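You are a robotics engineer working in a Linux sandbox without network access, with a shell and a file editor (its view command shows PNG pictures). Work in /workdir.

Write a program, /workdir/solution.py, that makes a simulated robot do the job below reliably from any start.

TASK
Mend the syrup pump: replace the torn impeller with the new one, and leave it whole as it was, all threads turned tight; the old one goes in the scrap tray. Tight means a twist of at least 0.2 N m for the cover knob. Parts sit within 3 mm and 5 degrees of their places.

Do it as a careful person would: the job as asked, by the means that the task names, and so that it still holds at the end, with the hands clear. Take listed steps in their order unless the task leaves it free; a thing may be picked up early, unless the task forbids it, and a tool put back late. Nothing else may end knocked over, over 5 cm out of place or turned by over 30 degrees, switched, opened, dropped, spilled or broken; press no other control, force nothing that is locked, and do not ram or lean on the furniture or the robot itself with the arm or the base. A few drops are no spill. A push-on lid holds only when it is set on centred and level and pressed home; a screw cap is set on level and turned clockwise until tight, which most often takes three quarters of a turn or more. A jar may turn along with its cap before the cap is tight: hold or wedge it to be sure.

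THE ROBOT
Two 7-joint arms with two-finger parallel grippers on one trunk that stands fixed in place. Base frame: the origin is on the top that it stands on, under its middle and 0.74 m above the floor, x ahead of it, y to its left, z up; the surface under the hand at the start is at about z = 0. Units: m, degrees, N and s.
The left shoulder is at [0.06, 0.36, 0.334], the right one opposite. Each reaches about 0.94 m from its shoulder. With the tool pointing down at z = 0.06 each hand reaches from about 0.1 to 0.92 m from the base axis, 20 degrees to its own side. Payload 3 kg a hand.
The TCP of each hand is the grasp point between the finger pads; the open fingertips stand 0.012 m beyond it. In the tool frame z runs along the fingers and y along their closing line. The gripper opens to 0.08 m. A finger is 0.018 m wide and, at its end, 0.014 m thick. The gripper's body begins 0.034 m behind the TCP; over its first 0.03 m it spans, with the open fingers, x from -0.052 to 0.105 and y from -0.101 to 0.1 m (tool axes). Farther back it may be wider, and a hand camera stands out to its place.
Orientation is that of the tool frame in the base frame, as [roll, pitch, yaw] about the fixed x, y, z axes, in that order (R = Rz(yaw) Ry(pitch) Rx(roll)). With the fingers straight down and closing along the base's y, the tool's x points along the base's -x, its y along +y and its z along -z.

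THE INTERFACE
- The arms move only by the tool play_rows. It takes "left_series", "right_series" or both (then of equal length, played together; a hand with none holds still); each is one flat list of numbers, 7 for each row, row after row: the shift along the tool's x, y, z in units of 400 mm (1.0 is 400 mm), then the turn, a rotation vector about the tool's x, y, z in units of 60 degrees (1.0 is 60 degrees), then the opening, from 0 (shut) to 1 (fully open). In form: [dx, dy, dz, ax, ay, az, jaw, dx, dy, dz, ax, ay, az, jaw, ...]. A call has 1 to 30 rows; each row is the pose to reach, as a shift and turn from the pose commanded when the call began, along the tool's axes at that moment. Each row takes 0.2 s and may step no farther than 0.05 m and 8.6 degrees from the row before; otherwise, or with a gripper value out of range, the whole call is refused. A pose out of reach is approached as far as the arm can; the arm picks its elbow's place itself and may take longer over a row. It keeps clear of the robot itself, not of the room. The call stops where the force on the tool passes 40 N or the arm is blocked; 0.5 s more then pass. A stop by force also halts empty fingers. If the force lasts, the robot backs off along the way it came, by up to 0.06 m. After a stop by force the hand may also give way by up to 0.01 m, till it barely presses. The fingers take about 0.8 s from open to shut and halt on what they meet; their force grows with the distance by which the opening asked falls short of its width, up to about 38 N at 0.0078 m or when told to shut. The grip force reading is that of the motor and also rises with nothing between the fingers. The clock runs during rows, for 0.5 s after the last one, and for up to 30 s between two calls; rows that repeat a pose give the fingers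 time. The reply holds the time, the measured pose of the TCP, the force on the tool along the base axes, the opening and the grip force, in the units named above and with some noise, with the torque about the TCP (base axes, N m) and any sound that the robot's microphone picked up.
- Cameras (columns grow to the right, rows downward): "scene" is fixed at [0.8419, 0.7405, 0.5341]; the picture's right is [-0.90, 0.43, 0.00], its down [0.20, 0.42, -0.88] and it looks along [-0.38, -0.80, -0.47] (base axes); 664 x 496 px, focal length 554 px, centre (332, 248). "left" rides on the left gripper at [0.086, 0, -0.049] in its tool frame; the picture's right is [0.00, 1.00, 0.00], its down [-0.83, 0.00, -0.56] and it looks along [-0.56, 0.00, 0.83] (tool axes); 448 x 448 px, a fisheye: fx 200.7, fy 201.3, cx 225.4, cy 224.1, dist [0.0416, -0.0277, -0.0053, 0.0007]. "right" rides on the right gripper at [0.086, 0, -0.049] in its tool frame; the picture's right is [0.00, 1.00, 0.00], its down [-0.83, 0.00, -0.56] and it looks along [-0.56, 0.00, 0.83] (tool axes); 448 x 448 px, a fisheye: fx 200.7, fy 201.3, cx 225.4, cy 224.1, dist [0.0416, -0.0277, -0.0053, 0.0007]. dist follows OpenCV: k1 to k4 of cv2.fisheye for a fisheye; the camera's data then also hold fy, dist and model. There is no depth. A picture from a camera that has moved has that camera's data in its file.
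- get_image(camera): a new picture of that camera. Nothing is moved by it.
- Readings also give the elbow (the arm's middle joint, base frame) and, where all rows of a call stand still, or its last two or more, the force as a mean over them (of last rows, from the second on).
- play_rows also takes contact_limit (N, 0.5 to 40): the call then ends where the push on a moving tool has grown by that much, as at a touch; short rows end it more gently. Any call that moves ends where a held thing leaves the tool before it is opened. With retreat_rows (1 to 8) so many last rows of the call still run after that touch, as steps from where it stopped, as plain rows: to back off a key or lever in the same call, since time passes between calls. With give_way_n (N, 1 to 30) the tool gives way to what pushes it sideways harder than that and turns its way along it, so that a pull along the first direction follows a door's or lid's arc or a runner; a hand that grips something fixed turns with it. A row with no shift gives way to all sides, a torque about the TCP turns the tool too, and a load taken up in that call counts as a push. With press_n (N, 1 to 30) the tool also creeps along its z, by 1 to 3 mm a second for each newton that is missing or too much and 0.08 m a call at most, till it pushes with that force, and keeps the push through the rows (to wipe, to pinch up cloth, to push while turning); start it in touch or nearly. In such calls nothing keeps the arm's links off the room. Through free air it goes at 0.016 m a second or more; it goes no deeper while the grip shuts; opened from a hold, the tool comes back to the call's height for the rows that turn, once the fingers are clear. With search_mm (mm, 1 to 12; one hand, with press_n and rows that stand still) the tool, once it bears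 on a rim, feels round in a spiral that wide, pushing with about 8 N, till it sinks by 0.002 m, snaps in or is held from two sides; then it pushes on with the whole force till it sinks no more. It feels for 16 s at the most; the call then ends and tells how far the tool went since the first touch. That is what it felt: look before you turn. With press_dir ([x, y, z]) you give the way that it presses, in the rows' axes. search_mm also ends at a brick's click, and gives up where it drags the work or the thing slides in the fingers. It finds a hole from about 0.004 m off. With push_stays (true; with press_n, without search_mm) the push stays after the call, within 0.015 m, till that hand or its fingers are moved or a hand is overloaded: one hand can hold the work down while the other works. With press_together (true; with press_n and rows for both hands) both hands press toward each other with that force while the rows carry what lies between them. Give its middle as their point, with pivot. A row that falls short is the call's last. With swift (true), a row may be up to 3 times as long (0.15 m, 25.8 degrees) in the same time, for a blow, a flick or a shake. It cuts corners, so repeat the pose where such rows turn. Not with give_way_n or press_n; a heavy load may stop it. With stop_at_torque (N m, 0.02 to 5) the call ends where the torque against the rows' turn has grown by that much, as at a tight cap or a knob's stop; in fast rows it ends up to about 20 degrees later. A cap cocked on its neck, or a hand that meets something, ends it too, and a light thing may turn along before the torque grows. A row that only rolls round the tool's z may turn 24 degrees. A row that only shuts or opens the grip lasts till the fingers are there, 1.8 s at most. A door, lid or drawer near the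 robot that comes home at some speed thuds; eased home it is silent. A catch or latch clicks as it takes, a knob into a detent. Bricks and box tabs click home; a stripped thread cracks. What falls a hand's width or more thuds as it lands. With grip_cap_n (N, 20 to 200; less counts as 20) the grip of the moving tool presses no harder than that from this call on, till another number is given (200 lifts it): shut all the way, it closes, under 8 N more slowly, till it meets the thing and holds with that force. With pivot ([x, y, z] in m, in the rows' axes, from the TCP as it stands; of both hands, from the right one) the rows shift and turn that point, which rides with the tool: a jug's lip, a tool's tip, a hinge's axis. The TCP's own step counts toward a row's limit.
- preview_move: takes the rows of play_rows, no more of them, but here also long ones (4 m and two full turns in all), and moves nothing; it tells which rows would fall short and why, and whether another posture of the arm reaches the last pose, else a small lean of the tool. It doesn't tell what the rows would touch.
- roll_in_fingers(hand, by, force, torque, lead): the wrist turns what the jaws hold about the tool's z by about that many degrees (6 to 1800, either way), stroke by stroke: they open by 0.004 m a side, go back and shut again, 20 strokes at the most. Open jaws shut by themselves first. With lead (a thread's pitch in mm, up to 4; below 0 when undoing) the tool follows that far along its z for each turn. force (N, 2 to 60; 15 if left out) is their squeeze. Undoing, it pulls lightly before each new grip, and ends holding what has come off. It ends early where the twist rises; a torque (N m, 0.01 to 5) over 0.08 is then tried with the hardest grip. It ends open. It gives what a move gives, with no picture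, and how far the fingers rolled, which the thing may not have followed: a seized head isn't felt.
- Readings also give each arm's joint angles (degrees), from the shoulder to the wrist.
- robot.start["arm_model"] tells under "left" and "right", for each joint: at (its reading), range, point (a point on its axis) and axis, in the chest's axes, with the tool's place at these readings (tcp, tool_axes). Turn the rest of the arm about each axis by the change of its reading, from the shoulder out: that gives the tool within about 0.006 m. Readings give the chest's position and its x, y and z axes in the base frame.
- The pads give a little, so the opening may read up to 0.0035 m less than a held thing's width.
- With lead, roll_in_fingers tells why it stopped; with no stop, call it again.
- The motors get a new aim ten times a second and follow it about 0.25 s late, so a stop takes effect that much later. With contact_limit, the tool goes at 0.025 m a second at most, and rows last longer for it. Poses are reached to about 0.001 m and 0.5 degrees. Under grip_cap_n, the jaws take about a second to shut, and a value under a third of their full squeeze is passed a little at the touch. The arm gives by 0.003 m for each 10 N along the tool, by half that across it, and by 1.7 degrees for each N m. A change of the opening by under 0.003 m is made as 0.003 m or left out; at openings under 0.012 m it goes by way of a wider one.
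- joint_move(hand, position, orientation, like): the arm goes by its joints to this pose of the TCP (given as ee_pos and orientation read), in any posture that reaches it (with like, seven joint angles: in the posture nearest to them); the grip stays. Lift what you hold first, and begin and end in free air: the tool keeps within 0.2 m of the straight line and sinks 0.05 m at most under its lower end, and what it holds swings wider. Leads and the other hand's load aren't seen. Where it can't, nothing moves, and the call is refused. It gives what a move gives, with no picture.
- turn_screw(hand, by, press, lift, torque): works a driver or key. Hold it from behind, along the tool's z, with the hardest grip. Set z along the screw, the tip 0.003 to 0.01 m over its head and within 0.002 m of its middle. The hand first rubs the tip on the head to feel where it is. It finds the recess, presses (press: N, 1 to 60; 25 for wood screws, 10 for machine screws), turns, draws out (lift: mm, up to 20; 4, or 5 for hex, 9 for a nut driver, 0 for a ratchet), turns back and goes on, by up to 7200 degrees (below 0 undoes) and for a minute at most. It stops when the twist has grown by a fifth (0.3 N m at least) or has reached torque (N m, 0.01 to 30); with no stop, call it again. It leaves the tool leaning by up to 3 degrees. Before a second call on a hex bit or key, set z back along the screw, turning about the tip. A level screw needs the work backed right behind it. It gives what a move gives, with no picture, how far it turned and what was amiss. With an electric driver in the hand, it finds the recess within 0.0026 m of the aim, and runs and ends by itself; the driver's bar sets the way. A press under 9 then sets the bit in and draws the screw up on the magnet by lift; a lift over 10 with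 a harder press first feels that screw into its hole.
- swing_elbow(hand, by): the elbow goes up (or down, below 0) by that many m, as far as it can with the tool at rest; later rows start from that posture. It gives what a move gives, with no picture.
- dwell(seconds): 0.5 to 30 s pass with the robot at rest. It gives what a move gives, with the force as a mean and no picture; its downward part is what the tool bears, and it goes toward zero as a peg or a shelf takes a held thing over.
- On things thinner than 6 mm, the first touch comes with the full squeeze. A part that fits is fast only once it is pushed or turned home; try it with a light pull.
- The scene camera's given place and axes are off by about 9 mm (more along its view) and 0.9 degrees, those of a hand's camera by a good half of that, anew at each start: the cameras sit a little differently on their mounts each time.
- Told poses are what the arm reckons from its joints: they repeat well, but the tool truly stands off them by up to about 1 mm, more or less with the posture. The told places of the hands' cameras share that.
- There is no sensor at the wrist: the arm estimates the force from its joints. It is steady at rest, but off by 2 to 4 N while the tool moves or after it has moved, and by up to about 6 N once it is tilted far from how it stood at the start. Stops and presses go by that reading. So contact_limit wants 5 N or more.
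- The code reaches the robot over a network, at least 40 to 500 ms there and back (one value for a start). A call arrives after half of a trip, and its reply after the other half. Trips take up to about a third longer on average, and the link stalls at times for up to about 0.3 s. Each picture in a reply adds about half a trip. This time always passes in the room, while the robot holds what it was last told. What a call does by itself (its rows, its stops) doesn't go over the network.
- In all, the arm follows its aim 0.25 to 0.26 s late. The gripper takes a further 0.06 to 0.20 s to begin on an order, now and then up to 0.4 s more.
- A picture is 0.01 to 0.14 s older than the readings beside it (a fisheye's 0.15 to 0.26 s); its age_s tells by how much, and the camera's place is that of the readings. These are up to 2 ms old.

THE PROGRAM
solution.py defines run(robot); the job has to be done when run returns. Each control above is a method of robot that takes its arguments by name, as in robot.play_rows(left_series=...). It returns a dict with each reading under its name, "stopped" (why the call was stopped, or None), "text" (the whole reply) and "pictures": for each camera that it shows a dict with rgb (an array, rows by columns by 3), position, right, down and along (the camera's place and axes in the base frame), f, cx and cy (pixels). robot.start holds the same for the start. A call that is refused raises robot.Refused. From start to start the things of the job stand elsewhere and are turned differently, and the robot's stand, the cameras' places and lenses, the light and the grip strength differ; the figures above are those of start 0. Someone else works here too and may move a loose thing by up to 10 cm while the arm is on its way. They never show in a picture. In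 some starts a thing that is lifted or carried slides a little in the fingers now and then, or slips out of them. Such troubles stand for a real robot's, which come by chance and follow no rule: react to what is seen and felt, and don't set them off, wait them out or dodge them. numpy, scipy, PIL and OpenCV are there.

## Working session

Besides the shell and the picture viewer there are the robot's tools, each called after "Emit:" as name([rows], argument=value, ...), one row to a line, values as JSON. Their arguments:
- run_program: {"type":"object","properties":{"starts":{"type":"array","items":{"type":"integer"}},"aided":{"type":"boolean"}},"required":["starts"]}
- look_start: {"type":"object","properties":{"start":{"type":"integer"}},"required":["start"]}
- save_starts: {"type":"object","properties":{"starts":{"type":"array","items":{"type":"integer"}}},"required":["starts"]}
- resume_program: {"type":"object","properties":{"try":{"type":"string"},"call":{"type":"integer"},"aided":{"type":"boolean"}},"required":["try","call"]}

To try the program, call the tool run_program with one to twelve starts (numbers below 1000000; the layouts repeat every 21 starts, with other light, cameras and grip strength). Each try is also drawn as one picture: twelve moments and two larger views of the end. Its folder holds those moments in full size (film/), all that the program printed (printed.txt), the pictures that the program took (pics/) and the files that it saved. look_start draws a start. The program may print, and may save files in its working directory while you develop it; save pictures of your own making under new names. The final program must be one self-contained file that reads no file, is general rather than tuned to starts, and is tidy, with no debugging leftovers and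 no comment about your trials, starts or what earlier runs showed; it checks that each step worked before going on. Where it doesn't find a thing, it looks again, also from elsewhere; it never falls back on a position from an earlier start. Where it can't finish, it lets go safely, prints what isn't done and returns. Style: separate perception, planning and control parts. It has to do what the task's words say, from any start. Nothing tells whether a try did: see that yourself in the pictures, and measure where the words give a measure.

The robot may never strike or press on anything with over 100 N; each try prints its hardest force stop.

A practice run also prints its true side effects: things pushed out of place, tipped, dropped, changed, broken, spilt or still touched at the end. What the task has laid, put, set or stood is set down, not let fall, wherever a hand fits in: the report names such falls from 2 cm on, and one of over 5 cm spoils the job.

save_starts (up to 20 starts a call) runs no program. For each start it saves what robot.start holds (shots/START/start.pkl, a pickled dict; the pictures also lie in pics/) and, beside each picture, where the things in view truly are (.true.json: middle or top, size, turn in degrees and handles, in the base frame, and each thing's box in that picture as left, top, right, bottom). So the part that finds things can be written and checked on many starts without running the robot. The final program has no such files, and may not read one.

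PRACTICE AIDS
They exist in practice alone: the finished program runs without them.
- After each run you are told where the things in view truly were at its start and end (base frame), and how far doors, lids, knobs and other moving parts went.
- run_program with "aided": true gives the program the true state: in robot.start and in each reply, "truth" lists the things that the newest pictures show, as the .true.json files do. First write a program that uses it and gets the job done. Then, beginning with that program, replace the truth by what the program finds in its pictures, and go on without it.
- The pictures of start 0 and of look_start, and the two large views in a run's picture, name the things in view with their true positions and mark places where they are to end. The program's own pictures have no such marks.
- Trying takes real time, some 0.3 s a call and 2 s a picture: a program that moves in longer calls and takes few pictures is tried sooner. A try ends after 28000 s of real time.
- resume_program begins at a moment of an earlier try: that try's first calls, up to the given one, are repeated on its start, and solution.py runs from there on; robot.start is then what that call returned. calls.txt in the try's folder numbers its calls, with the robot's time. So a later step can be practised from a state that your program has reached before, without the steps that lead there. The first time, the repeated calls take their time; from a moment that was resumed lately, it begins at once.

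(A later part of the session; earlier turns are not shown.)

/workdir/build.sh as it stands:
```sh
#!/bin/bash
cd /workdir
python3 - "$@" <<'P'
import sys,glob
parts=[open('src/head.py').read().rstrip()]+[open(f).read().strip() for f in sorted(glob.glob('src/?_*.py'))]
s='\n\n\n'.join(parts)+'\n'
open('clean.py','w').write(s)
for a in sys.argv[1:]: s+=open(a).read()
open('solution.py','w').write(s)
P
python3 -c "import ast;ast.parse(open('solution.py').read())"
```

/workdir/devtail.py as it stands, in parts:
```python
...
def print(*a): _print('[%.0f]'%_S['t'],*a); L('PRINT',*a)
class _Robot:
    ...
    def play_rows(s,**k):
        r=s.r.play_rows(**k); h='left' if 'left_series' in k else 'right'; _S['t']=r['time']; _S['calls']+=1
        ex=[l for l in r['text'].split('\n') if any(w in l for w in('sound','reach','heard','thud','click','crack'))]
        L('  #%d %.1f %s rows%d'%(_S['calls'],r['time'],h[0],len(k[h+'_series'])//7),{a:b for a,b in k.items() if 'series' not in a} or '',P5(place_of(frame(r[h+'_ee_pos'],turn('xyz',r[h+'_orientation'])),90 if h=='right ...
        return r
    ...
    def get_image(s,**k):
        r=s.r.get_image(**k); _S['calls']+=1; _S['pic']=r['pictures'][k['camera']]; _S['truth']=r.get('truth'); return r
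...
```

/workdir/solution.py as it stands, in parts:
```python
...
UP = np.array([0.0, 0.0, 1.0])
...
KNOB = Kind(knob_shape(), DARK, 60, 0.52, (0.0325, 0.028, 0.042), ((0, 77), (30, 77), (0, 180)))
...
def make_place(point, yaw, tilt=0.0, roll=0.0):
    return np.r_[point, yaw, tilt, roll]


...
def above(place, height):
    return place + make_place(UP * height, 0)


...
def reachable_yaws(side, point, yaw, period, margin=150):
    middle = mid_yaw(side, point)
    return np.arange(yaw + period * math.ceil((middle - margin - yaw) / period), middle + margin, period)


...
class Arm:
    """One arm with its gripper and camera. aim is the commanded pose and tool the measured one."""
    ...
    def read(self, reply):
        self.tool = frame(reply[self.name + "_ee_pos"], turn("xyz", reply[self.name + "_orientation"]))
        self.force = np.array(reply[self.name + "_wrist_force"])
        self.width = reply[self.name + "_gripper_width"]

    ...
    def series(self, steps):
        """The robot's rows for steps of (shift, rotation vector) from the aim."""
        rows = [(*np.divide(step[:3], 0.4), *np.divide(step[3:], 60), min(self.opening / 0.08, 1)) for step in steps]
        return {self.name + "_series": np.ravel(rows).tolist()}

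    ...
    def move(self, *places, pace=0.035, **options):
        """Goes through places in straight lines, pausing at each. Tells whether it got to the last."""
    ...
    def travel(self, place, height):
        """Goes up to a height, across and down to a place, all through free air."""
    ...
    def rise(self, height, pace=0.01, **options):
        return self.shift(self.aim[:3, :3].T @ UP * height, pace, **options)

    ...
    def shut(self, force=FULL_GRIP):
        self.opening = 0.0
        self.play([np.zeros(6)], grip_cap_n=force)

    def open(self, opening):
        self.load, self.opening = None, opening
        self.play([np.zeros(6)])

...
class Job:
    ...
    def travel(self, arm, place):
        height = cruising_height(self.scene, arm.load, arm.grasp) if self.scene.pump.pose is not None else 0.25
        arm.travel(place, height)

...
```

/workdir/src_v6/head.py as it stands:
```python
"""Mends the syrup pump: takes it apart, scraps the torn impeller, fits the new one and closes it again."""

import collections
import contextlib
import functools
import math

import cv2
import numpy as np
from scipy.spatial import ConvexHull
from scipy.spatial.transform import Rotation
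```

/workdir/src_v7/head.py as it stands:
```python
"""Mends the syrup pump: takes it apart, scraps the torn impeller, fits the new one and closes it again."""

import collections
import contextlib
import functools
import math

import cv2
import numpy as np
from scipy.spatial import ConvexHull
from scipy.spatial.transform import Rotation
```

Emit:
run_program(starts=[210,4201,4202,4203,4205,4208,4210,4211,4214,4217,4219,4220])

```text
start 210: the program ran to its end; ended at 742 s after 369 calls; force stops 0; side effects: none; picture: runs/029_start210/film.png
truly, at the start (base frame, m): new impeller middle [0.418, 0.157, 0.026], turned 37.0 degrees; wear plate middle [0.525, 0.02, 0.096], turned 90.0 degrees; pump cover middle [0.525, 0.02, 0.113], turned 90.0 degrees; cover knob middle [0.525, -0.026, 0.124], turned 90.0 degrees; cover knob middle [0.525, 0.066, 0.124], turned 90.0 degrees; scrap tray top [0.535, 0.3, 0.012], turned 90.0 degrees; scrap tray middle [0.535, 0.3, 0.02], turned 90.0 degrees; syrup pump middle [0.525, 0.02, 0.062], turned 90.0 degrees; tape dispenser middle [0.55, 0.65, 0.196], turned -90.0 degrees; syrup pump board middle [0.535, 0.02, 0.008], turned 90.0 degrees; stapler arm middle [0.34, 0.659, 0.201], turned to -0.0 degrees (shut 0.0, open 9.0); stapler middle [0.34, 0.66, 0.176], turned -100.0 degrees
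truly, at the end (base frame, m): new impeller middle [0.525, 0.02, 0.09], turned 148.0 degrees; wear plate middle [0.526, 0.02, 0.096], turned 90.0 degrees; pump cover middle [0.525, 0.021, 0.113], turned 90.0 degrees; cover knob middle [0.525, -0.026, 0.124], turned -8.0 degrees; cover knob middle [0.525, 0.066, 0.124], turned -42.0 degrees; torn impeller middle [0.535, 0.301, 0.03], turned 90.0 degrees; scrap tray top [0.535, 0.3, 0.012], turned 90.0 degrees; tape dispenser middle [0.55, 0.65, 0.196], turned -90.0 degrees; scrap tray middle [0.535, 0.3, 0.02], turned 90.0 degrees; cheesecloth middle [0.27, -0.409, 0.028], its own corners [[0.286, -0.39, 0.009], [0.327, -0.301, 0.005], [0.294, -0.473, 0.03], [0.23, -0.557, 0.001]], 21% lying open
truly, parts that move: stapler arm turns from 0 (shut) to 9 (open) degrees: -0 at the start, -0 to -0 on the way, -0 at the end
Setback: the cover slipped out of the fingers.
The pump is mended.

start 4201: the program ran to its end; ended at 958 s after 413 calls; force stops 0; side effects: none; picture: runs/029_start4201/film.png
truly, at the start (base frame, m): new impeller middle [0.398, 0.136, 0.026], turned 39.0 degrees; wear plate middle [0.525, 0.02, 0.096], turned 90.0 degrees; pump cover middle [0.525, 0.02, 0.113], turned 90.0 degrees; cover knob middle [0.525, -0.026, 0.124], turned 90.0 degrees; cover knob middle [0.525, 0.066, 0.124], turned 90.0 degrees; scrap tray top [0.535, 0.3, 0.012], turned 90.0 degrees; scrap tray middle [0.535, 0.3, 0.02], turned 90.0 degrees; syrup pump middle [0.525, 0.02, 0.062], turned 90.0 degrees; syrup pump board middle [0.535, 0.02, 0.008], turned 90.0 degrees; syrup pump leaflet middle [0.199, 0.067, 0.133], turned 101.0 degrees; tape dispenser middle [0.55, 0.65, 0.196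], turned -90.0 degrees; stapler arm middle [0.34, 0.659, 0.201], turned to -0.0 degrees (shut 0.0, open 9.0); stapler middle [0.34, 0.66, 0.176], turned -100.0 degrees
truly, at the end (base frame, m): new impeller middle [0.525, 0.02, 0.09], turned 151.0 degrees; wear plate middle [0.525, 0.021, 0.096], turned 90.0 degrees; pump cover middle [0.524, 0.021, 0.113], turned 90.0 degrees; cover knob middle [0.524, -0.025, 0.124], turned 168.0 degrees; cover knob middle [0.525, 0.067, 0.124], turned -67.0 degrees; torn impeller middle [0.535, 0.301, 0.03], turned 90.0 degrees; scrap tray top [0.535, 0.3, 0.012], turned 90.0 degrees; tape dispenser middle [0.55, 0.65, 0.196], turned -90.0 degrees; stapler arm middle [0.34, 0.659, 0.201], turned to -0.0 degrees (shut 0.0, open 9.0); stapler middle [0.34, 0.66, 0.176], turned -100.0 degrees; scrap tray middle [0.535, 0.3, 0.02], turned 90.0 degrees; cheesecloth middle [0.27, -0.409, 0.028], its own corners [[0.286, -0.39, 0.009], [0.327, -0.301, 0.005], [0.294, -0.473, 0.03], [0.23, -0.557, 0.001]], 21% lying open
truly, parts that move: stapler arm turns from 0 (shut) to 9 (open) degrees: -0 at the start, -0 to -0 on the way, -0 at the end
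The pump is mended.

start 4202: the program ran to its end; ended at 759 s after 372 calls; force stops 0; side effects: none; picture: runs/029_start4202/film.png
truly, at the start (base frame, m): new impeller middle [0.409, 0.25, 0.026], turned 173.0 degrees; wear plate middle [0.525, 0.02, 0.096], turned 90.0 degrees; pump cover middle [0.525, 0.02, 0.113], turned 90.0 degrees; cover knob middle [0.525, -0.026, 0.124], turned 90.0 degrees; cover knob middle [0.525, 0.066, 0.124], turned 90.0 degrees; scrap tray top [0.535, 0.3, 0.012], turned 90.0 degrees; scrap tray middle [0.535, 0.3, 0.02], turned 90.0 degrees; stapler arm middle [0.34, 0.659, 0.201], turned to -0.0 degrees (shut 0.0, open 9.0); stapler middle [0.34, 0.66, 0.176], turned -100.0 degrees; syrup pump middle [0.525, 0.02, 0.062], turned 90.0 degrees; tape dispenser middle [0.55, 0.65, 0.196], turned -90.0 degrees; syrup pump board middle [0.535, 0.02, 0.008], turned 90.0 degrees; syrup pump leaflet middle [0.212, 0.049, 0.133], turned 82.0 degrees
truly, at the end (base frame, m): new impeller middle [0.525, 0.019, 0.09], turned -91.0 degrees; wear plate middle [0.526, 0.02, 0.096], turned 90.0 degrees; pump cover middle [0.525, 0.019, 0.113], turned 90.0 degrees; cover knob middle [0.525, -0.026, 0.124], turned -13.0 degrees; cover knob middle [0.525, 0.066, 0.124], turned -68.0 degrees; torn impeller middle [0.534, 0.302, 0.03], turned 90.0 degrees; scrap tray top [0.535, 0.3, 0.012], turned 90.0 degrees; tape dispenser middle [0.55, 0.65, 0.196], turned -90.0 degrees; stapler arm middle [0.34, 0.659, 0.201], turned to -0.0 degrees (shut 0.0, open 9.0); stapler middle [0.34, 0.66, 0.176], turned -100.0 degrees; scrap tray middle [0.535, 0.3, 0.02], turned 90.0 degrees; cheesecloth middle [0.27,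 -0.409, 0.028], its own corners [[0.286, -0.39, 0.009], [0.327, -0.301, 0.005], [0.294, -0.473, 0.03], [0.23, -0.557, 0.001]], 21% lying open
truly, parts that move: stapler arm turns from 0 (shut) to 9 (open) degrees: -0 at the start, -0 to -0 on the way, -0 at the end
The pump is mended.

start 4203: the program ran to its end; ended at 1053 s after 530 calls; force stops 0; side effects: none; picture: runs/029_start4203/film.png
truly, at the start (base frame, m): new impeller middle [0.431, -0.006, 0.026], turned 106.0 degrees; wear plate middle [0.525, 0.02, 0.096], turned 90.0 degrees; pump cover middle [0.525, 0.02, 0.113], turned 90.0 degrees; cover knob middle [0.525, -0.026, 0.124], turned 90.0 degrees; cover knob middle [0.525, 0.066, 0.124], turned 90.0 degrees; scrap tray top [0.535, 0.3, 0.012], turned 90.0 degrees; scrap tray middle [0.535, 0.3, 0.02], turned 90.0 degrees; syrup pump middle [0.525, 0.02, 0.062], turned 90.0 degrees; syrup pump board middle [0.535, 0.02, 0.008], turned 90.0 degrees; syrup pump leaflet middle [0.204, 0.056, 0.133], turned 80.0 degrees; tape dispenser middle [0.55, 0.65, 0.196], turned -90.0 degrees
truly, at the end (base frame, m): new impeller middle [0.524, 0.02, 0.09], turned 148.0 degrees; wear plate middle [0.524, 0.021, 0.096], turned 89.0 degrees; pump cover middle [0.524, 0.02, 0.113], turned 89.0 degrees; cover knob middle [0.523, -0.026, 0.124], turned -14.0 degrees; cover knob middle [0.525, 0.066, 0.124], turned -60.0 degrees; torn impeller middle [0.536, 0.303, 0.03], turned 90.0 degrees; scrap tray top [0.536, 0.3, 0.012], turned 90.0 degrees; scrap tray middle [0.536, 0.3, 0.02], turned 90.0 degrees; cheesecloth middle [0.27, -0.409, 0.028], its own corners [[0.286, -0.39, 0.009], [0.327, -0.301, 0.005], [0.294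, -0.473, 0.03], [0.23, -0.557, 0.001]], 21% lying open
Setback: the new impeller does not go home.
Setback: the new impeller does not go home.
Setback: the new impeller does not go home.
The pump is mended.

start 4205: the program ran to its end; ended at 740 s after 375 calls; force stops 0; side effects: none; picture: runs/029_start4205/film.png
truly, at the start (base frame, m): new impeller middle [0.561, 0.172, 0.026], turned -45.0 degrees; wear plate middle [0.525, 0.02, 0.096], turned 90.0 degrees; pump cover middle [0.525, 0.02, 0.113], turned 90.0 degrees; cover knob middle [0.525, -0.026, 0.124], turned 90.0 degrees; cover knob middle [0.525, 0.066, 0.124], turned 90.0 degrees; scrap tray top [0.535, 0.3, 0.012], turned 90.0 degrees; syrup pump middle [0.525, 0.02, 0.062], turned 90.0 degrees; syrup pump board middle [0.535, 0.02, 0.008], turned 90.0 degrees; scrap tray middle [0.535, 0.3, 0.02], turned 90.0 degrees; stapler arm middle [0.34, 0.658, 0.201], turned to -0.0 degrees (shut 0.0, open 9.0); syrup pump leaflet middle [0.205, 0.003, 0.133], turned 84.0 degrees; tape dispenser middle [0.55, 0.65, 0.196], turned -90.0 degrees; stapler middle [0.34, 0.66, 0.176], turned -100.0 degrees
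truly, at the end (base frame, m): new impeller middle [0.524, 0.021, 0.09], turned -30.0 degrees; wear plate middle [0.524, 0.022, 0.096], turned 90.0 degrees; pump cover middle [0.524, 0.022, 0.113], turned 90.0 degrees; cover knob middle [0.523, -0.025, 0.124], turned -14.0 degrees; cover knob middle [0.524, 0.067, 0.124], turned -65.0 degrees; torn impeller middle [0.533, 0.303, 0.03], turned 88.0 degrees; scrap tray top [0.535, 0.3, 0.012], turned 90.0 degrees; scrap tray middle [0.535, 0.3, 0.02], turned 90.0 degrees; cheesecloth middle [0.27, -0.409, 0.028], its own corners [[0.286, -0.391, 0.009], [0.327, -0.301, 0.005], [0.294, -0.474, 0.03], [0.23, -0.557, 0.001]], 21% lying open
truly, parts that move: stapler arm turns from 0 (shut) to 9 (open) degrees: -0 at the start, -0 to -0 on the way, -0 at the end
The pump is mended.

start 4208: the program ran to its end; ended at 831 s after 388 calls; force stops 1, the hardest at 40 N; side effects: none; picture: runs/029_start4208/film.png
truly, at the start (base frame, m): new impeller middle [0.403, 0.097, 0.026], turned -2.0 degrees; wear plate middle [0.475, -0.03, 0.096], turned 90.0 degrees; pump cover middle [0.475, -0.03, 0.113], turned 90.0 degrees; cover knob middle [0.475, -0.076, 0.124], turned 90.0 degrees; cover knob middle [0.475, 0.016, 0.124], turned 90.0 degrees; scrap tray top [0.485, 0.25, 0.012], turned 90.0 degrees; syrup pump middle [0.475, -0.03, 0.062], turned 90.0 degrees; scrap tray middle [0.485, 0.25, 0.02], turned 90.0 degrees; tape dispenser middle [0.5, 0.6, 0.196], turned -90.0 degrees; syrup pump board middle [0.485, -0.03, 0.008], turned 90.0 degrees; stapler arm middle [0.29, 0.609, 0.201], turned to -0.0 degrees (shut 0.0, open 9.0); stapler middle [0.29, 0.61, 0.176], turned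 -100.0 degrees
truly, at the end (base frame, m): new impeller middle [0.473, -0.029, 0.09], turned -30.0 degrees; wear plate middle [0.474, -0.028, 0.096], turned 90.0 degrees; pump cover middle [0.474, -0.028, 0.113], turned 90.0 degrees; cover knob middle [0.473, -0.075, 0.124], turned -15.0 degrees; cover knob middle [0.474, 0.017, 0.124], turned -71.0 degrees; torn impeller middle [0.485, 0.252, 0.03], turned 90.0 degrees; scrap tray top [0.485, 0.25, 0.012], turned 90.0 degrees; scrap tray middle [0.485, 0.25, 0.02], turned 90.0 degrees; cheesecloth middle [0.22, -0.459, 0.028], its own corners [[0.236, -0.44, 0.009], [0.277, -0.351, 0.005], [0.244, -0.523, 0.03], [0.18, -0.607, 0.001]], 21% lying open
truly, parts that move: stapler arm turns from 0 (shut) to 9 (open) degrees: -0 at the start, -0 to -0 on the way, -0 at the end
The pump is mended.

start 4210: the program ran to its end; ended at 793 s after 371 calls; force stops 0; side effects: none; picture: runs/029_start4210/film.png
truly, at the start (base frame, m): new impeller middle [0.424, -0.019, 0.026], turned 163.0 degrees; wear plate middle [0.525, 0.02, 0.096], turned 90.0 degrees; pump cover middle [0.525, 0.02, 0.113], turned 90.0 degrees; cover knob middle [0.525, -0.026, 0.124], turned 90.0 degrees; cover knob middle [0.525, 0.066, 0.124], turned 90.0 degrees; scrap tray top [0.535, 0.3, 0.012], turned 90.0 degrees; syrup pump middle [0.525, 0.02, 0.062], turned 90.0 degrees; scrap tray middle [0.535, 0.3, 0.02], turned 90.0 degrees; tape dispenser middle [0.55, 0.65, 0.196], turned -90.0 degrees; syrup pump board middle [0.535, 0.02, 0.008], turned 90.0 degrees; stapler arm middle [0.34, 0.658, 0.201], turned to -0.0 degrees (shut 0.0, open 9.0); stapler middle [0.34, 0.66, 0.176], turned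 -100.0 degrees
truly, at the end (base frame, m): new impeller middle [0.525, 0.02, 0.09], turned -89.0 degrees; wear plate middle [0.525, 0.02, 0.096], turned 90.0 degrees; pump cover middle [0.525, 0.019, 0.113], turned 90.0 degrees; cover knob middle [0.525, -0.026, 0.124], turned -68.0 degrees; cover knob middle [0.525, 0.066, 0.124], turned -65.0 degrees; torn impeller middle [0.536, 0.301, 0.03], turned 89.0 degrees; scrap tray top [0.535, 0.3, 0.012], turned 90.0 degrees; tape dispenser middle [0.55, 0.65, 0.196], turned -90.0 degrees; stapler arm middle [0.34, 0.658, 0.201], turned to -0.0 degrees (shut 0.0, open 9.0); stapler middle [0.34, 0.66, 0.176], turned -100.0 degrees; scrap tray middle [0.535, 0.3, 0.02], turned 90.0 degrees; cheesecloth middle [0.27, -0.409, 0.028], its own corners [[0.286, -0.391, 0.009], [0.327, -0.301, 0.005], [0.294, -0.474, 0.03], [0.23, -0.557, 0.001]], 21% lying open
truly, parts that move: stapler arm turns from 0 (shut) to 9 (open) degrees: -0 at the start, -0 to -0 on the way, -0 at the end
The pump is mended.

start 4211: the program ran to its end; ended at 771 s after 383 calls; force stops 0; side effects: none; picture: runs/029_start4211/film.png
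truly, at the start (base frame, m): new impeller middle [0.385, -0.026, 0.026], turned -88.0 degrees; wear plate middle [0.475, -0.03, 0.096], turned 90.0 degrees; pump cover middle [0.475, -0.03, 0.113], turned 90.0 degrees; cover knob middle [0.475, -0.076, 0.124], turned 90.0 degrees; cover knob middle [0.475, 0.016, 0.124], turned 90.0 degrees; scrap tray top [0.485, 0.25, 0.012], turned 90.0 degrees; syrup pump middle [0.475, -0.03, 0.062], turned 90.0 degrees; syrup pump board middle [0.485, -0.03, 0.008], turned 90.0 degrees; scrap tray middle [0.485, 0.25, 0.02], turned 90.0 degrees; tape dispenser middle [0.5, 0.6, 0.196], turned -90.0 degrees; syrup pump leaflet middle [0.169, -0.004, 0.133], turned 92.0 degrees
truly, at the end (base frame, m): new impeller middle [0.475, -0.031, 0.09], turned -31.0 degrees; wear plate middle [0.475, -0.03, 0.096], turned 90.0 degrees; pump cover middle [0.475, -0.031, 0.113], turned 90.0 degrees; cover knob middle [0.475, -0.077, 0.124], turned -14.0 degrees; cover knob middle [0.475, 0.015, 0.124], turned -61.0 degrees; torn impeller middle [0.485, 0.25, 0.03], turned 90.0 degrees; scrap tray top [0.485, 0.25, 0.012], turned 90.0 degrees; tape dispenser middle [0.5, 0.6, 0.196], turned -90.0 degrees; stapler arm middle [0.29, 0.608, 0.201], turned to -0.0 degrees (shut 0.0, open 9.0); stapler middle [0.29, 0.61, 0.176], turned -100.0 degrees; scrap tray middle [0.485, 0.25, 0.02], turned 90.0 degrees; cheesecloth middle [0.22, -0.459, 0.028], its own corners [[0.236, -0.44, 0.009], [0.277, -0.351, 0.005], [0.244, -0.523, 0.03], [0.18, -0.607, 0.001]], 21% lying open
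truly, parts that move: stapler arm turns from 0 (shut) to 9 (open) degrees: -0 at the start, -0 to -0 on the way, -0 at the end
The pump is mended.

start 4214: the program ran to its end; ended at 788 s after 361 calls; force stops 0; side effects: none; picture: runs/029_start4214/film.png
truly, at the start (base frame, m): new impeller middle [0.476, 0.18, 0.026], turned 157.0 degrees; wear plate middle [0.525, 0.02, 0.096], turned 90.0 degrees; pump cover middle [0.525, 0.02, 0.113], turned 90.0 degrees; cover knob middle [0.525, -0.026, 0.124], turned 90.0 degrees; cover knob middle [0.525, 0.066, 0.124], turned 90.0 degrees; scrap tray top [0.535, 0.3, 0.012], turned 90.0 degrees; syrup pump middle [0.525, 0.02, 0.062], turned 90.0 degrees; syrup pump board middle [0.535, 0.02, 0.008], turned 90.0 degrees; stapler arm middle [0.34, 0.659, 0.201], turned to -0.0 degrees (shut 0.0, open 9.0); stapler middle [0.34, 0.66, 0.176], turned -100.0 degrees; scrap tray middle [0.535, 0.3, 0.02], turned 90.0 degrees; tape dispenser middle [0.55, 0.65, 0.196], turned -90.0 degrees
truly, at the end (base frame, m): new impeller middle [0.526, 0.02, 0.09], turned 150.0 degrees; wear plate middle [0.526, 0.02, 0.096], turned 90.0 degrees; pump cover middle [0.526, 0.02, 0.113], turned 90.0 degrees; cover knob middle [0.525, -0.026, 0.124], turned 2.0 degrees; cover knob middle [0.525, 0.066, 0.124], turned -56.0 degrees; torn impeller middle [0.535, 0.301, 0.03], turned 89.0 degrees; scrap tray top [0.535, 0.3, 0.012], turned 90.0 degrees; tape dispenser middle [0.55, 0.65, 0.196], turned -90.0 degrees; scrap tray middle [0.535, 0.3, 0.02], turned 90.0 degrees; cheesecloth middle [0.27, -0.409, 0.028], its own corners [[0.286, -0.39, 0.009], [0.327, -0.301, 0.005], [0.294, -0.473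, 0.03], [0.23, -0.557, 0.001]], 21% lying open
truly, parts that move: stapler arm turns from 0 (shut) to 9 (open) degrees: -0 at the start, -0 to -0 on the way, -0 at the end
Setback: the wear plate slipped out of the fingers.
The pump is mended.

start 4217: the program ran to its end; ended at 831 s after 438 calls; force stops 1, the hardest at 40 N; side effects: none; picture: runs/029_start4217/film.png
truly, at the start (base frame, m): new impeller middle [0.622, 0.014, 0.026], turned 165.0 degrees; wear plate middle [0.525, 0.02, 0.096], turned 90.0 degrees; pump cover middle [0.525, 0.02, 0.113], turned 90.0 degrees; cover knob middle [0.525, -0.026, 0.124], turned 90.0 degrees; cover knob middle [0.525, 0.066, 0.124], turned 90.0 degrees; scrap tray top [0.535, 0.3, 0.012], turned 90.0 degrees; scrap tray middle [0.535, 0.3, 0.02], turned 90.0 degrees; syrup pump middle [0.525, 0.02, 0.062], turned 90.0 degrees; syrup pump board middle [0.535, 0.02, 0.008], turned 90.0 degrees; syrup pump leaflet middle [0.201, 0.074, 0.133], turned 85.0 degrees; cheesecloth middle [0.27, -0.409, 0.028], its own corners [[0.286, -0.391, 0.009], [0.327, -0.301, 0.005], [0.294, -0.474, 0.03], [0.23, -0.557, 0.001]], 21% lying open; tape dispenser middle [0.55, 0.65, 0.196], turned -90.0 degrees
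truly, at the end (base frame, m): new impeller middle [0.523, 0.02, 0.09], turned 90.0 degrees; wear plate middle [0.523, 0.021, 0.096], turned 89.0 degrees; pump cover middle [0.523, 0.02, 0.113], turned 90.0 degrees; cover knob middle [0.523, -0.026, 0.124], turned -15.0 degrees; cover knob middle [0.523, 0.066, 0.124], turned -62.0 degrees; torn impeller middle [0.534, 0.301, 0.03], turned 90.0 degrees; scrap tray top [0.535, 0.3, 0.012], turned 90.0 degrees; tape dispenser middle [0.55, 0.65, 0.196], turned -90.0 degrees; stapler arm middle [0.34, 0.658, 0.201], turned to -0.0 degrees (shut 0.0, open 9.0); stapler middle [0.34, 0.66, 0.176], turned -100.0 degrees; scrap tray middle [0.535, 0.3, 0.02], turned 90.0 degrees; cheesecloth middle [0.27, -0.409, 0.028], its own corners [[0.286, -0.391, 0.009], [0.327, -0.301, 0.005], [0.294, -0.474, 0.03], [0.23, -0.557, 0.001]], 21% lying open
truly, parts that move: stapler arm turns from 0 (shut) to 9 (open) degrees: -0 at the start, -0 to -0 on the way, -0 at the end
Setback: the new impeller does not go home.
The pump is mended.

start 4219: the program ran to its end; ended at 900 s after 465 calls; force stops 1, the hardest at 42 N; side effects: none; picture: runs/029_start4219/film.png
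truly, at the start (base frame, m): new impeller middle [0.517, 0.085, 0.026], turned -33.0 degrees; wear plate middle [0.475, -0.03, 0.096], turned 90.0 degrees; pump cover middle [0.475, -0.03, 0.113], turned 90.0 degrees; cover knob middle [0.475, -0.076, 0.124], turned 90.0 degrees; cover knob middle [0.475, 0.016, 0.124], turned 90.0 degrees; scrap tray top [0.485, 0.25, 0.012], turned 90.0 degrees; syrup pump middle [0.475, -0.03, 0.062], turned 90.0 degrees; syrup pump board middle [0.485, -0.03, 0.008], turned 90.0 degrees; tape dispenser middle [0.5, 0.6, 0.196], turned -90.0 degrees; scrap tray middle [0.485, 0.25, 0.02], turned 90.0 degrees; stapler arm middle [0.29, 0.609, 0.201], turned to -0.0 degrees (shut 0.0, open 9.0); stapler middle [0.29, 0.61, 0.176], turned -100.0 degrees
truly, at the end (base frame, m): new impeller middle [0.475, -0.031, 0.09], turned -30.0 degrees; wear plate middle [0.475, -0.03, 0.096], turned 90.0 degrees; pump cover middle [0.475, -0.031, 0.113], turned 90.0 degrees; cover knob middle [0.475, -0.076, 0.124], turned -8.0 degrees; cover knob middle [0.475, 0.016, 0.124], turned -61.0 degrees; torn impeller middle [0.485, 0.25, 0.03], turned 90.0 degrees; scrap tray top [0.485, 0.25, 0.012], turned 90.0 degrees; tape dispenser middle [0.5, 0.6, 0.196], turned -90.0 degrees; scrap tray middle [0.485, 0.25, 0.02], turned 90.0 degrees; cheesecloth middle [0.22, -0.459, 0.028], its own corners [[0.236, -0.44, 0.009], [0.277, -0.351, 0.005], [0.244, -0.523, 0.03], [0.18, -0.607, 0.001]], 21% lying open
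truly, parts that move: stapler arm turns from 0 (shut) to 9 (open) degrees: -0 at the start, -0 to -0 on the way, -0 at the end
Setback: the new impeller does not go home.
Setback: the new impeller does not go home.
The pump is mended.

start 4220: the program ran to its end; ended at 855 s after 434 calls; force stops 1, the hardest at 40 N; side effects: none; picture: runs/029_start4220/film.png
truly, at the start (base frame, m): new impeller middle [0.524, 0.198, 0.026], turned -127.0 degrees; wear plate middle [0.525, 0.02, 0.096], turned 90.0 degrees; pump cover middle [0.525, 0.02, 0.113], turned 90.0 degrees; cover knob middle [0.525, -0.026, 0.124], turned 90.0 degrees; cover knob middle [0.525, 0.066, 0.124], turned 90.0 degrees; scrap tray top [0.535, 0.3, 0.012], turned 90.0 degrees; scrap tray middle [0.535, 0.3, 0.02], turned 90.0 degrees; stapler arm middle [0.34, 0.659, 0.201], turned to -0.0 degrees (shut 0.0, open 9.0); tape dispenser middle [0.55, 0.65, 0.196], turned -90.0 degrees; stapler middle [0.34, 0.66, 0.176], turned -100.0 degrees; syrup pump middle [0.525, 0.02, 0.062], turned 90.0 degrees; syrup pump board middle [0.535, 0.02, 0.008], turned 90.0 degrees
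truly, at the end (base frame, m): new impeller middle [0.525, 0.02, 0.09], turned -90.0 degrees; wear plate middle [0.525, 0.02, 0.096], turned 90.0 degrees; pump cover middle [0.525, 0.02, 0.113], turned 90.0 degrees; cover knob middle [0.525, -0.026, 0.124], turned -135.0 degrees; cover knob middle [0.525, 0.066, 0.124], turned -62.0 degrees; torn impeller middle [0.535, 0.301, 0.03], turned 90.0 degrees; scrap tray top [0.535, 0.3, 0.012], turned 90.0 degrees; scrap tray middle [0.535, 0.3, 0.02], turned 90.0 degrees; cheesecloth middle [0.27, -0.409, 0.028], its own corners [[0.286, -0.39, 0.009], [0.327, -0.301, 0.005], [0.294, -0.473, 0.03], [0.23, -0.557, 0.001]], 21% lying open
truly, parts that move: stapler arm turns from 0 (shut) to 9 (open) degrees: -0 at the start, -0 to -0 on the way, -0 at the end
The pump is mended.
```

```bash
cd /workdir; cp solution.py final_v7.py; tail -2 runs/029_start210/calls.txt; tail -2 runs/029_start4214/calls.txt
cat > devtorque.py <<'E'

# ---- development: measure the knobs' twist ----
def run(robot):
    r=robot.get_image(camera='right'); r2=robot.get_image(camera='left')
    robot.start.setdefault('pictures',{}).update(r['pictures'])
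    arm=Arm(robot,'right')
    arm.travel(make_place((.525,.02,.22),90),.25)
    def knobs(): return [t for t in robot.get_image(camera='right')['truth'] if t['name']=='cover knob' and 'centre' in t]
    for k in sorted(knobs(),key=lambda t:t['centre'][1]):
        c=np.array(k['centre']); point=c+UP*(KNOB.grip_height-.016)
        def yaw(): return min(knobs(),key=lambda t:np.linalg.norm(t['centre']-c))['yaw']
        yaws=reachable_yaws(-1,point,k['yaw']+30,60,158); p=make_place(point,yaws[len(yaws)//2])
        arm.opening=KNOB.opening; arm.travel(above(p,.03),.19); arm.move(p); arm.shut()
        out=[]
        for step in [0]+[-3]*7+[6]*16+[-6]*16:
            rep=robot.play_rows(**arm.series([np.array([0,0,0,0,0,-step])]*5)); arm.read(rep)
            out.append('%.0f:%.2f'%(yaw(),rep['right_ft_torque'][2]))
        print('knob at',k['centre'],'yaw',k['yaw'],'w',arm.width,' '.join(out))
        arm.aim=arm.tool; arm.open(KNOB.opening); arm.rise(.04)
E
./build.sh devtorque.py
```

```text
368 737.7 s get_image
369 741.6 s play_rows
360 783.6 s get_image
361 788.0 s play_rows
```

```bash
cd /workdir && ls && md5sum solution.py final_v7.py && cat devtorque.py && cat build.sh && ls runs | tail -20
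```

```text
D.pkl
X.pkl
base.py
build.sh
clean.py
dev.py
dev2.py
devdrop.py
devflip.py
devreach.py
devshort.py
devtail.py
devtight.py
devtorque.py
devx.py
dv.py
e1.py
e2.py
final_v7.py
layouts.txt
lg.sh
m0r.pkl
mont.py
pics
runs
sf2.py
sf3.py
shapefit.py
shots
solution.py
src
src_v1
src_v2
src_v3
src_v4
src_v5
src_v6
src_v7
st.py
start0
t1.py
t2.py
t3.py
t4.py
v
baba9317b6a7420f5059b394d2d53d0e  solution.py
5fc5b4e1fa7d468b0a7271fe99d10b16  final_v7.py

# ---- development: measure the knobs' twist ----
def run(robot):
    r=robot.get_image(camera='right'); r2=robot.get_image(camera='left')
    robot.start.setdefault('pictures',{}).update(r['pictures'])
    arm=Arm(robot,'right')
    arm.travel(make_place((.525,.02,.22),90),.25)
    def knobs(): return [t for t in robot.get_image(camera='right')['truth'] if t['name']=='cover knob' and 'centre' in t]
    for k in sorted(knobs(),key=lambda t:t['centre'][1]):
        c=np.array(k['centre']); point=c+UP*(KNOB.grip_height-.016)
        def yaw(): return min(knobs(),key=lambda t:np.linalg.norm(t['centre']-c))['yaw']
        yaws=reachable_yaws(-1,point,k['yaw']+30,60,158); p=make_place(point,yaws[len(yaws)//2])
        arm.opening=KNOB.opening; arm.travel(above(p,.03),.19); arm.move(p); arm.shut()
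        out=[]
        for step in [0]+[-3]*7+[6]*16+[-6]*16:
            rep=robot.play_rows(**arm.series([np.array([0,0,0,0,0,-step])]*5)); arm.read(rep)
            out.append('%.0f:%.2f'%(yaw(),rep['right_ft_torque'][2]))
        print('knob at',k['centre'],'yaw',k['yaw'],'w',arm.width,' '.join(out))
        arm.aim=arm.tool; arm.open(KNOB.opening); arm.rise(.04)
#!/bin/bash
cd /workdir
python3 - "$@" <<'P'
import sys,glob
parts=[open('src/head.py').read().rstrip()]+[open(f).read().strip() for f in sorted(glob.glob('src/?_*.py'))]
s='\n\n\n'.join(parts)+'\n'
open('clean.py','w').write(s)
for a in sys.argv[1:]: s+=open(a).read()
open('solution.py','w').write(s)
P
python3 -c "import ast;ast.parse(open('solution.py').read())"
028_start217
028_start219
028_start220
028_start222
028_start223
028_start225
028_start226
028_start228
029_start210
029_start4201
029_start4202
029_start4203
029_start4205
029_start4208
029_start4210
029_start4211
029_start4214
029_start4217
029_start4219
029_start4220
```

```bash
cd /workdir && ls runs/029_start210 && tail -12 runs/029_start210/calls.txt | cut -c1-200 && tail -5 runs/029_start4214/calls.txt | cut -c1-200 && cat runs/029_start210/printed.txt | tail -20
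```

```text
calls.txt
film
film.png
pics
printed.txt
solution.py
358 716.2 s play_rows
359 720.4 s play_rows
360 720.5 s get_image
361 725.6 s play_rows
362 728.2 s play_rows
363 729.6 s play_rows
364 732.2 s play_rows
365 733.2 s play_rows
366 734.4 s play_rows
367 737.6 s play_rows
368 737.7 s get_image
369 741.6 s play_rows
357 778.4 s play_rows
358 779.8 s play_rows
359 783.3 s play_rows
360 783.6 s get_image
361 788.0 s play_rows
Setback: the cover slipped out of the fingers.
The pump is mended.
```

Emit:
resume_program(try="029_start210", call=369, aided=true)

```text
start 210: the program ran to its end; ended at 900 s after 174 calls; force stops 0; side effects: none; picture: runs/030_start210/film.png
truly, at the start (base frame, m): new impeller middle [0.418, 0.157, 0.026], turned 37.0 degrees; wear plate middle [0.525, 0.02, 0.096], turned 90.0 degrees; pump cover middle [0.525, 0.02, 0.113], turned 90.0 degrees; cover knob middle [0.525, -0.026, 0.124], turned 90.0 degrees; cover knob middle [0.525, 0.066, 0.124], turned 90.0 degrees; scrap tray top [0.535, 0.3, 0.012], turned 90.0 degrees; scrap tray middle [0.535, 0.3, 0.02], turned 90.0 degrees; syrup pump middle [0.525, 0.02, 0.062], turned 90.0 degrees; tape dispenser middle [0.55, 0.65, 0.196], turned -90.0 degrees; syrup pump board middle [0.535, 0.02, 0.008], turned 90.0 degrees; stapler arm middle [0.34, 0.659, 0.201], turned to -0.0 degrees (shut 0.0, open 9.0); stapler middle [0.34, 0.66, 0.176], turned -100.0 degrees
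truly, at the end (base frame, m): wear plate middle [0.526, 0.02, 0.096], turned 90.0 degrees; pump cover middle [0.525, 0.021, 0.113], turned 90.0 degrees; cover knob middle [0.525, -0.026, 0.124], turned -12.0 degrees; cover knob middle [0.525, 0.066, 0.124], turned -47.0 degrees; torn impeller middle [0.536, 0.301, 0.03], turned 90.0 degrees; scrap tray top [0.535, 0.3, 0.012], turned 90.0 degrees; syrup pump middle [0.525, 0.02, 0.062], turned 90.0 degrees; syrup pump board middle [0.535, 0.02, 0.008], turned 90.0 degrees; scrap tray middle [0.535, 0.3, 0.02], turned 90.0 degrees; tape dispenser middle [0.55, 0.65, 0.196], turned -90.0 degrees; stapler arm middle [0.34, 0.659, 0.201], turned to -0.0 degrees (shut 0.0, open 9.0); stapler middle [0.34, 0.66, 0.176], turned -100.0 degrees; syrup pump leaflet middle [0.179, 0.063, 0.133], turned 90.0 degrees; hold-down bar middle [0.548, 0.12, -0.2], turned 90.0 degrees; cloth pan board middle [0.382, 0.12, -0.216], turned 90.0 degrees
truly, parts that move: stapler arm turns from 0 (shut) to 9 (open) degrees: -0 at the start, -0 to -0 on the way, -0 at the end
knob at [0.525, -0.026, 0.124] yaw -8.0 w 0.0258 -8:-0.04 -8:0.24 -8:0.34 -8:0.20 -8:0.10 -8:0.18 -9:0.37 -12:0.47 -9:-0.25 -3:-0.18 3:-0.07 9:0.00 15:0.03 21:-0.02 27:-0.10 33:0.09 39:0.25 45:0.00 51:0.11 57:0.03 63:-0.12 69:0.06 76:0.00 81:-0.08 75:-0.07 69:-0.11 63:0.08 57:0.02 51:0.08 45:0.14 39:0.03 34:0.00 27:0.01 22:-0.09 16:0.11 10:0.14 4:0.26 -1:0.32 -7:0.25 -12:0.10
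knob at [0.525, 0.066, 0.124] yaw -42.0 w 0.0258 -42:-0.04 -42:0.28 -43:0.16 -43:0.22 -43:0.24 -43:0.35 -44:0.32 -47:0.46 -44:0.02 -38:-0.20 -32:-0.08 -26:-0.10 -20:-0.02 -14:-0.10 -8:-0.12 -2:0.14 4:-0.04 10:0.01 16:0.18 22:-0.02 28:0.18 34:0.05 40:0.02 46:0.09 40:0.02 34:0.02 28:0.08 22:-0.03 16:0.09 10:-0.04 4:0.17 -2:-0.06 -8:0.01 -14:0.03 -19:0.24 -25:0.07 -31:0.23 -36:0.00 -41:0.35 -47:0.11
```

Emit:
resume_program(try="029_start4214", call=361, aided=true)

```text
start 4214: the program ran to its end; ended at 990 s after 174 calls; force stops 0; side effects: none; picture: runs/031_start4214/film.png
truly, at the start (base frame, m): new impeller middle [0.476, 0.18, 0.026], turned 157.0 degrees; wear plate middle [0.525, 0.02, 0.096], turned 90.0 degrees; pump cover middle [0.525, 0.02, 0.113], turned 90.0 degrees; cover knob middle [0.525, -0.026, 0.124], turned 90.0 degrees; cover knob middle [0.525, 0.066, 0.124], turned 90.0 degrees; scrap tray top [0.535, 0.3, 0.012], turned 90.0 degrees; syrup pump middle [0.525, 0.02, 0.062], turned 90.0 degrees; syrup pump board middle [0.535, 0.02, 0.008], turned 90.0 degrees; stapler arm middle [0.34, 0.659, 0.201], turned to -0.0 degrees (shut 0.0, open 9.0); stapler middle [0.34, 0.66, 0.176], turned -100.0 degrees; scrap tray middle [0.535, 0.3, 0.02], turned 90.0 degrees; tape dispenser middle [0.55, 0.65, 0.196], turned -90.0 degrees
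truly, at the end (base frame, m): wear plate middle [0.525, 0.02, 0.096], turned 90.0 degrees; pump cover middle [0.525, 0.02, 0.113], turned 90.0 degrees; cover knob middle [0.525, -0.026, 0.124], turned -2.0 degrees; cover knob middle [0.525, 0.066, 0.124], turned -60.0 degrees; torn impeller middle [0.534, 0.301, 0.03], turned 89.0 degrees; scrap tray top [0.535, 0.3, 0.012], turned 90.0 degrees; syrup pump middle [0.525, 0.02, 0.062], turned 90.0 degrees; syrup pump board middle [0.535, 0.02, 0.008], turned 90.0 degrees; scrap tray middle [0.535, 0.3, 0.02], turned 90.0 degrees; tape dispenser middle [0.55, 0.65, 0.196], turned -90.0 degrees; stapler arm middle [0.34, 0.659, 0.201], turned to -0.0 degrees (shut 0.0, open 9.0); stapler middle [0.34, 0.66, 0.176], turned -100.0 degrees; syrup pump leaflet middle [0.218, 0.065, 0.133], turned 83.0 degrees
truly, parts that move: stapler arm turns from 0 (shut) to 9 (open) degrees: -0 at the start, -0 to -0 on the way, -0 at the end
knob at [0.525, -0.026, 0.124] yaw 2.0 w 0.0258 2:-0.16 1:0.06 1:0.01 1:0.10 0:0.29 0:-0.15 0:0.03 -2:0.40 2:-0.47 7:-0.43 13:-0.19 19:-0.30 25:-0.23 31:0.04 37:-0.11 43:-0.21 49:-0.07 55:-0.19 61:-0.03 67:-0.18 73:-0.04 79:-0.01 86:-0.13 91:-0.18 85:-0.12 79:-0.19 73:-0.09 67:-0.13 61:-0.06 55:-0.20 50:-0.15 43:-0.24 37:0.02 32:0.17 26:-0.02 20:0.09 14:0.19 9:0.06 3:0.07 -2:0.33
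knob at [0.525, 0.066, 0.124] yaw -56.0 w 0.0258 -56:-0.43 -56:0.32 -57:0.04 -57:0.16 -57:-0.09 -57:0.02 -58:0.19 -60:0.11 -57:-0.37 -51:-0.37 -45:-0.21 -39:-0.27 -33:0.05 -27:0.04 -21:-0.17 -15:-0.05 -9:0.03 -3:-0.18 3:-0.01 9:-0.10 15:0.00 21:0.06 27:0.11 33:-0.04 27:-0.02 21:-0.05 15:0.14 9:-0.07 3:-0.10 -3:-0.25 -9:-0.10 -15:-0.02 -21:-0.16 -26:0.04 -32:-0.03 -38:0.16 -44:0.32 -49:0.13 -55:0.58 -60:0.14
```

```bash
cd /workdir && cp final_v7.py solution.py && md5sum solution.py runs/029_start4201/solution.py && python3 -c "import ast;ast.parse(open('solution.py').read())" && wc -l solution.py && grep -nE "truth|open\(['\"]|pickle|imwrite|\.save\(|np\.load|^import|^from|print\(" solution.py; echo ---; grep -niE "trial|start [0-9]|earlier run|debug|todo" solution.py; echo ---; sed -n 1,30p solution.py; for d in runs/029_*; do echo "$d: $(tr '\n' '|' < $d/printed.txt)"; done
```

```text
5fc5b4e1fa7d468b0a7271fe99d10b16  solution.py
5fc5b4e1fa7d468b0a7271fe99d10b16  runs/029_start4201/solution.py
1842 solution.py
3:import collections
4:import contextlib
5:import functools
6:import math
8:import cv2
9:import numpy as np
10:from scipy.spatial import ConvexHull
11:from scipy.spatial.transform import Rotation
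1797:                print(f"Setback: {trouble}.")
1841:            print(f"Stopped: {trouble}.")
1842:    print("Not done: " + ", ".join(job.to_do) + "." if job.to_do else "The pump is mended.")
---
---
"""Mends the syrup pump: takes it apart, scraps the torn impeller, fits the new one and closes it again."""

import collections
import contextlib
import functools
import math

import cv2
import numpy as np
from scipy.spatial import ConvexHull
from scipy.spatial.transform import Rotation


# ---------------------------------------------------------------------------
# Geometry
# ---------------------------------------------------------------------------

UP = np.array([0.0, 0.0, 1.0])


def frame(position=(0, 0, 0), rotation=None):
    """A 4 x 4 pose from a position and a rotation matrix."""
    pose = np.eye(4)
    pose[:3, 3] = position
    if rotation is not None:
        pose[:3, :3] = rotation
    return pose


def turn(axis, degrees):
runs/029_start210: Setback: the cover slipped out of the fingers.|The pump is mended.|
runs/029_start4201: The pump is mended.|
runs/029_start4202: The pump is mended.|
runs/029_start4203: Setback: the new impeller does not go home.|Setback: the new impeller does not go home.|Setback: the new impeller does not go home.|The pump is mended.|
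runs/029_start4205: The pump is mended.|
runs/029_start4208: The pump is mended.|
runs/029_start4210: The pump is mended.|
runs/029_start4211: The pump is mended.|
runs/029_start4214: Setback: the wear plate slipped out of the fingers.|The pump is mended.|
runs/029_start4217: Setback: the new impeller does not go home.|The pump is mended.|
runs/029_start4219: Setback: the new impeller does not go home.|Setback: the new impeller does not go home.|The pump is mended.|
runs/029_start4220: The pump is mended.|
```

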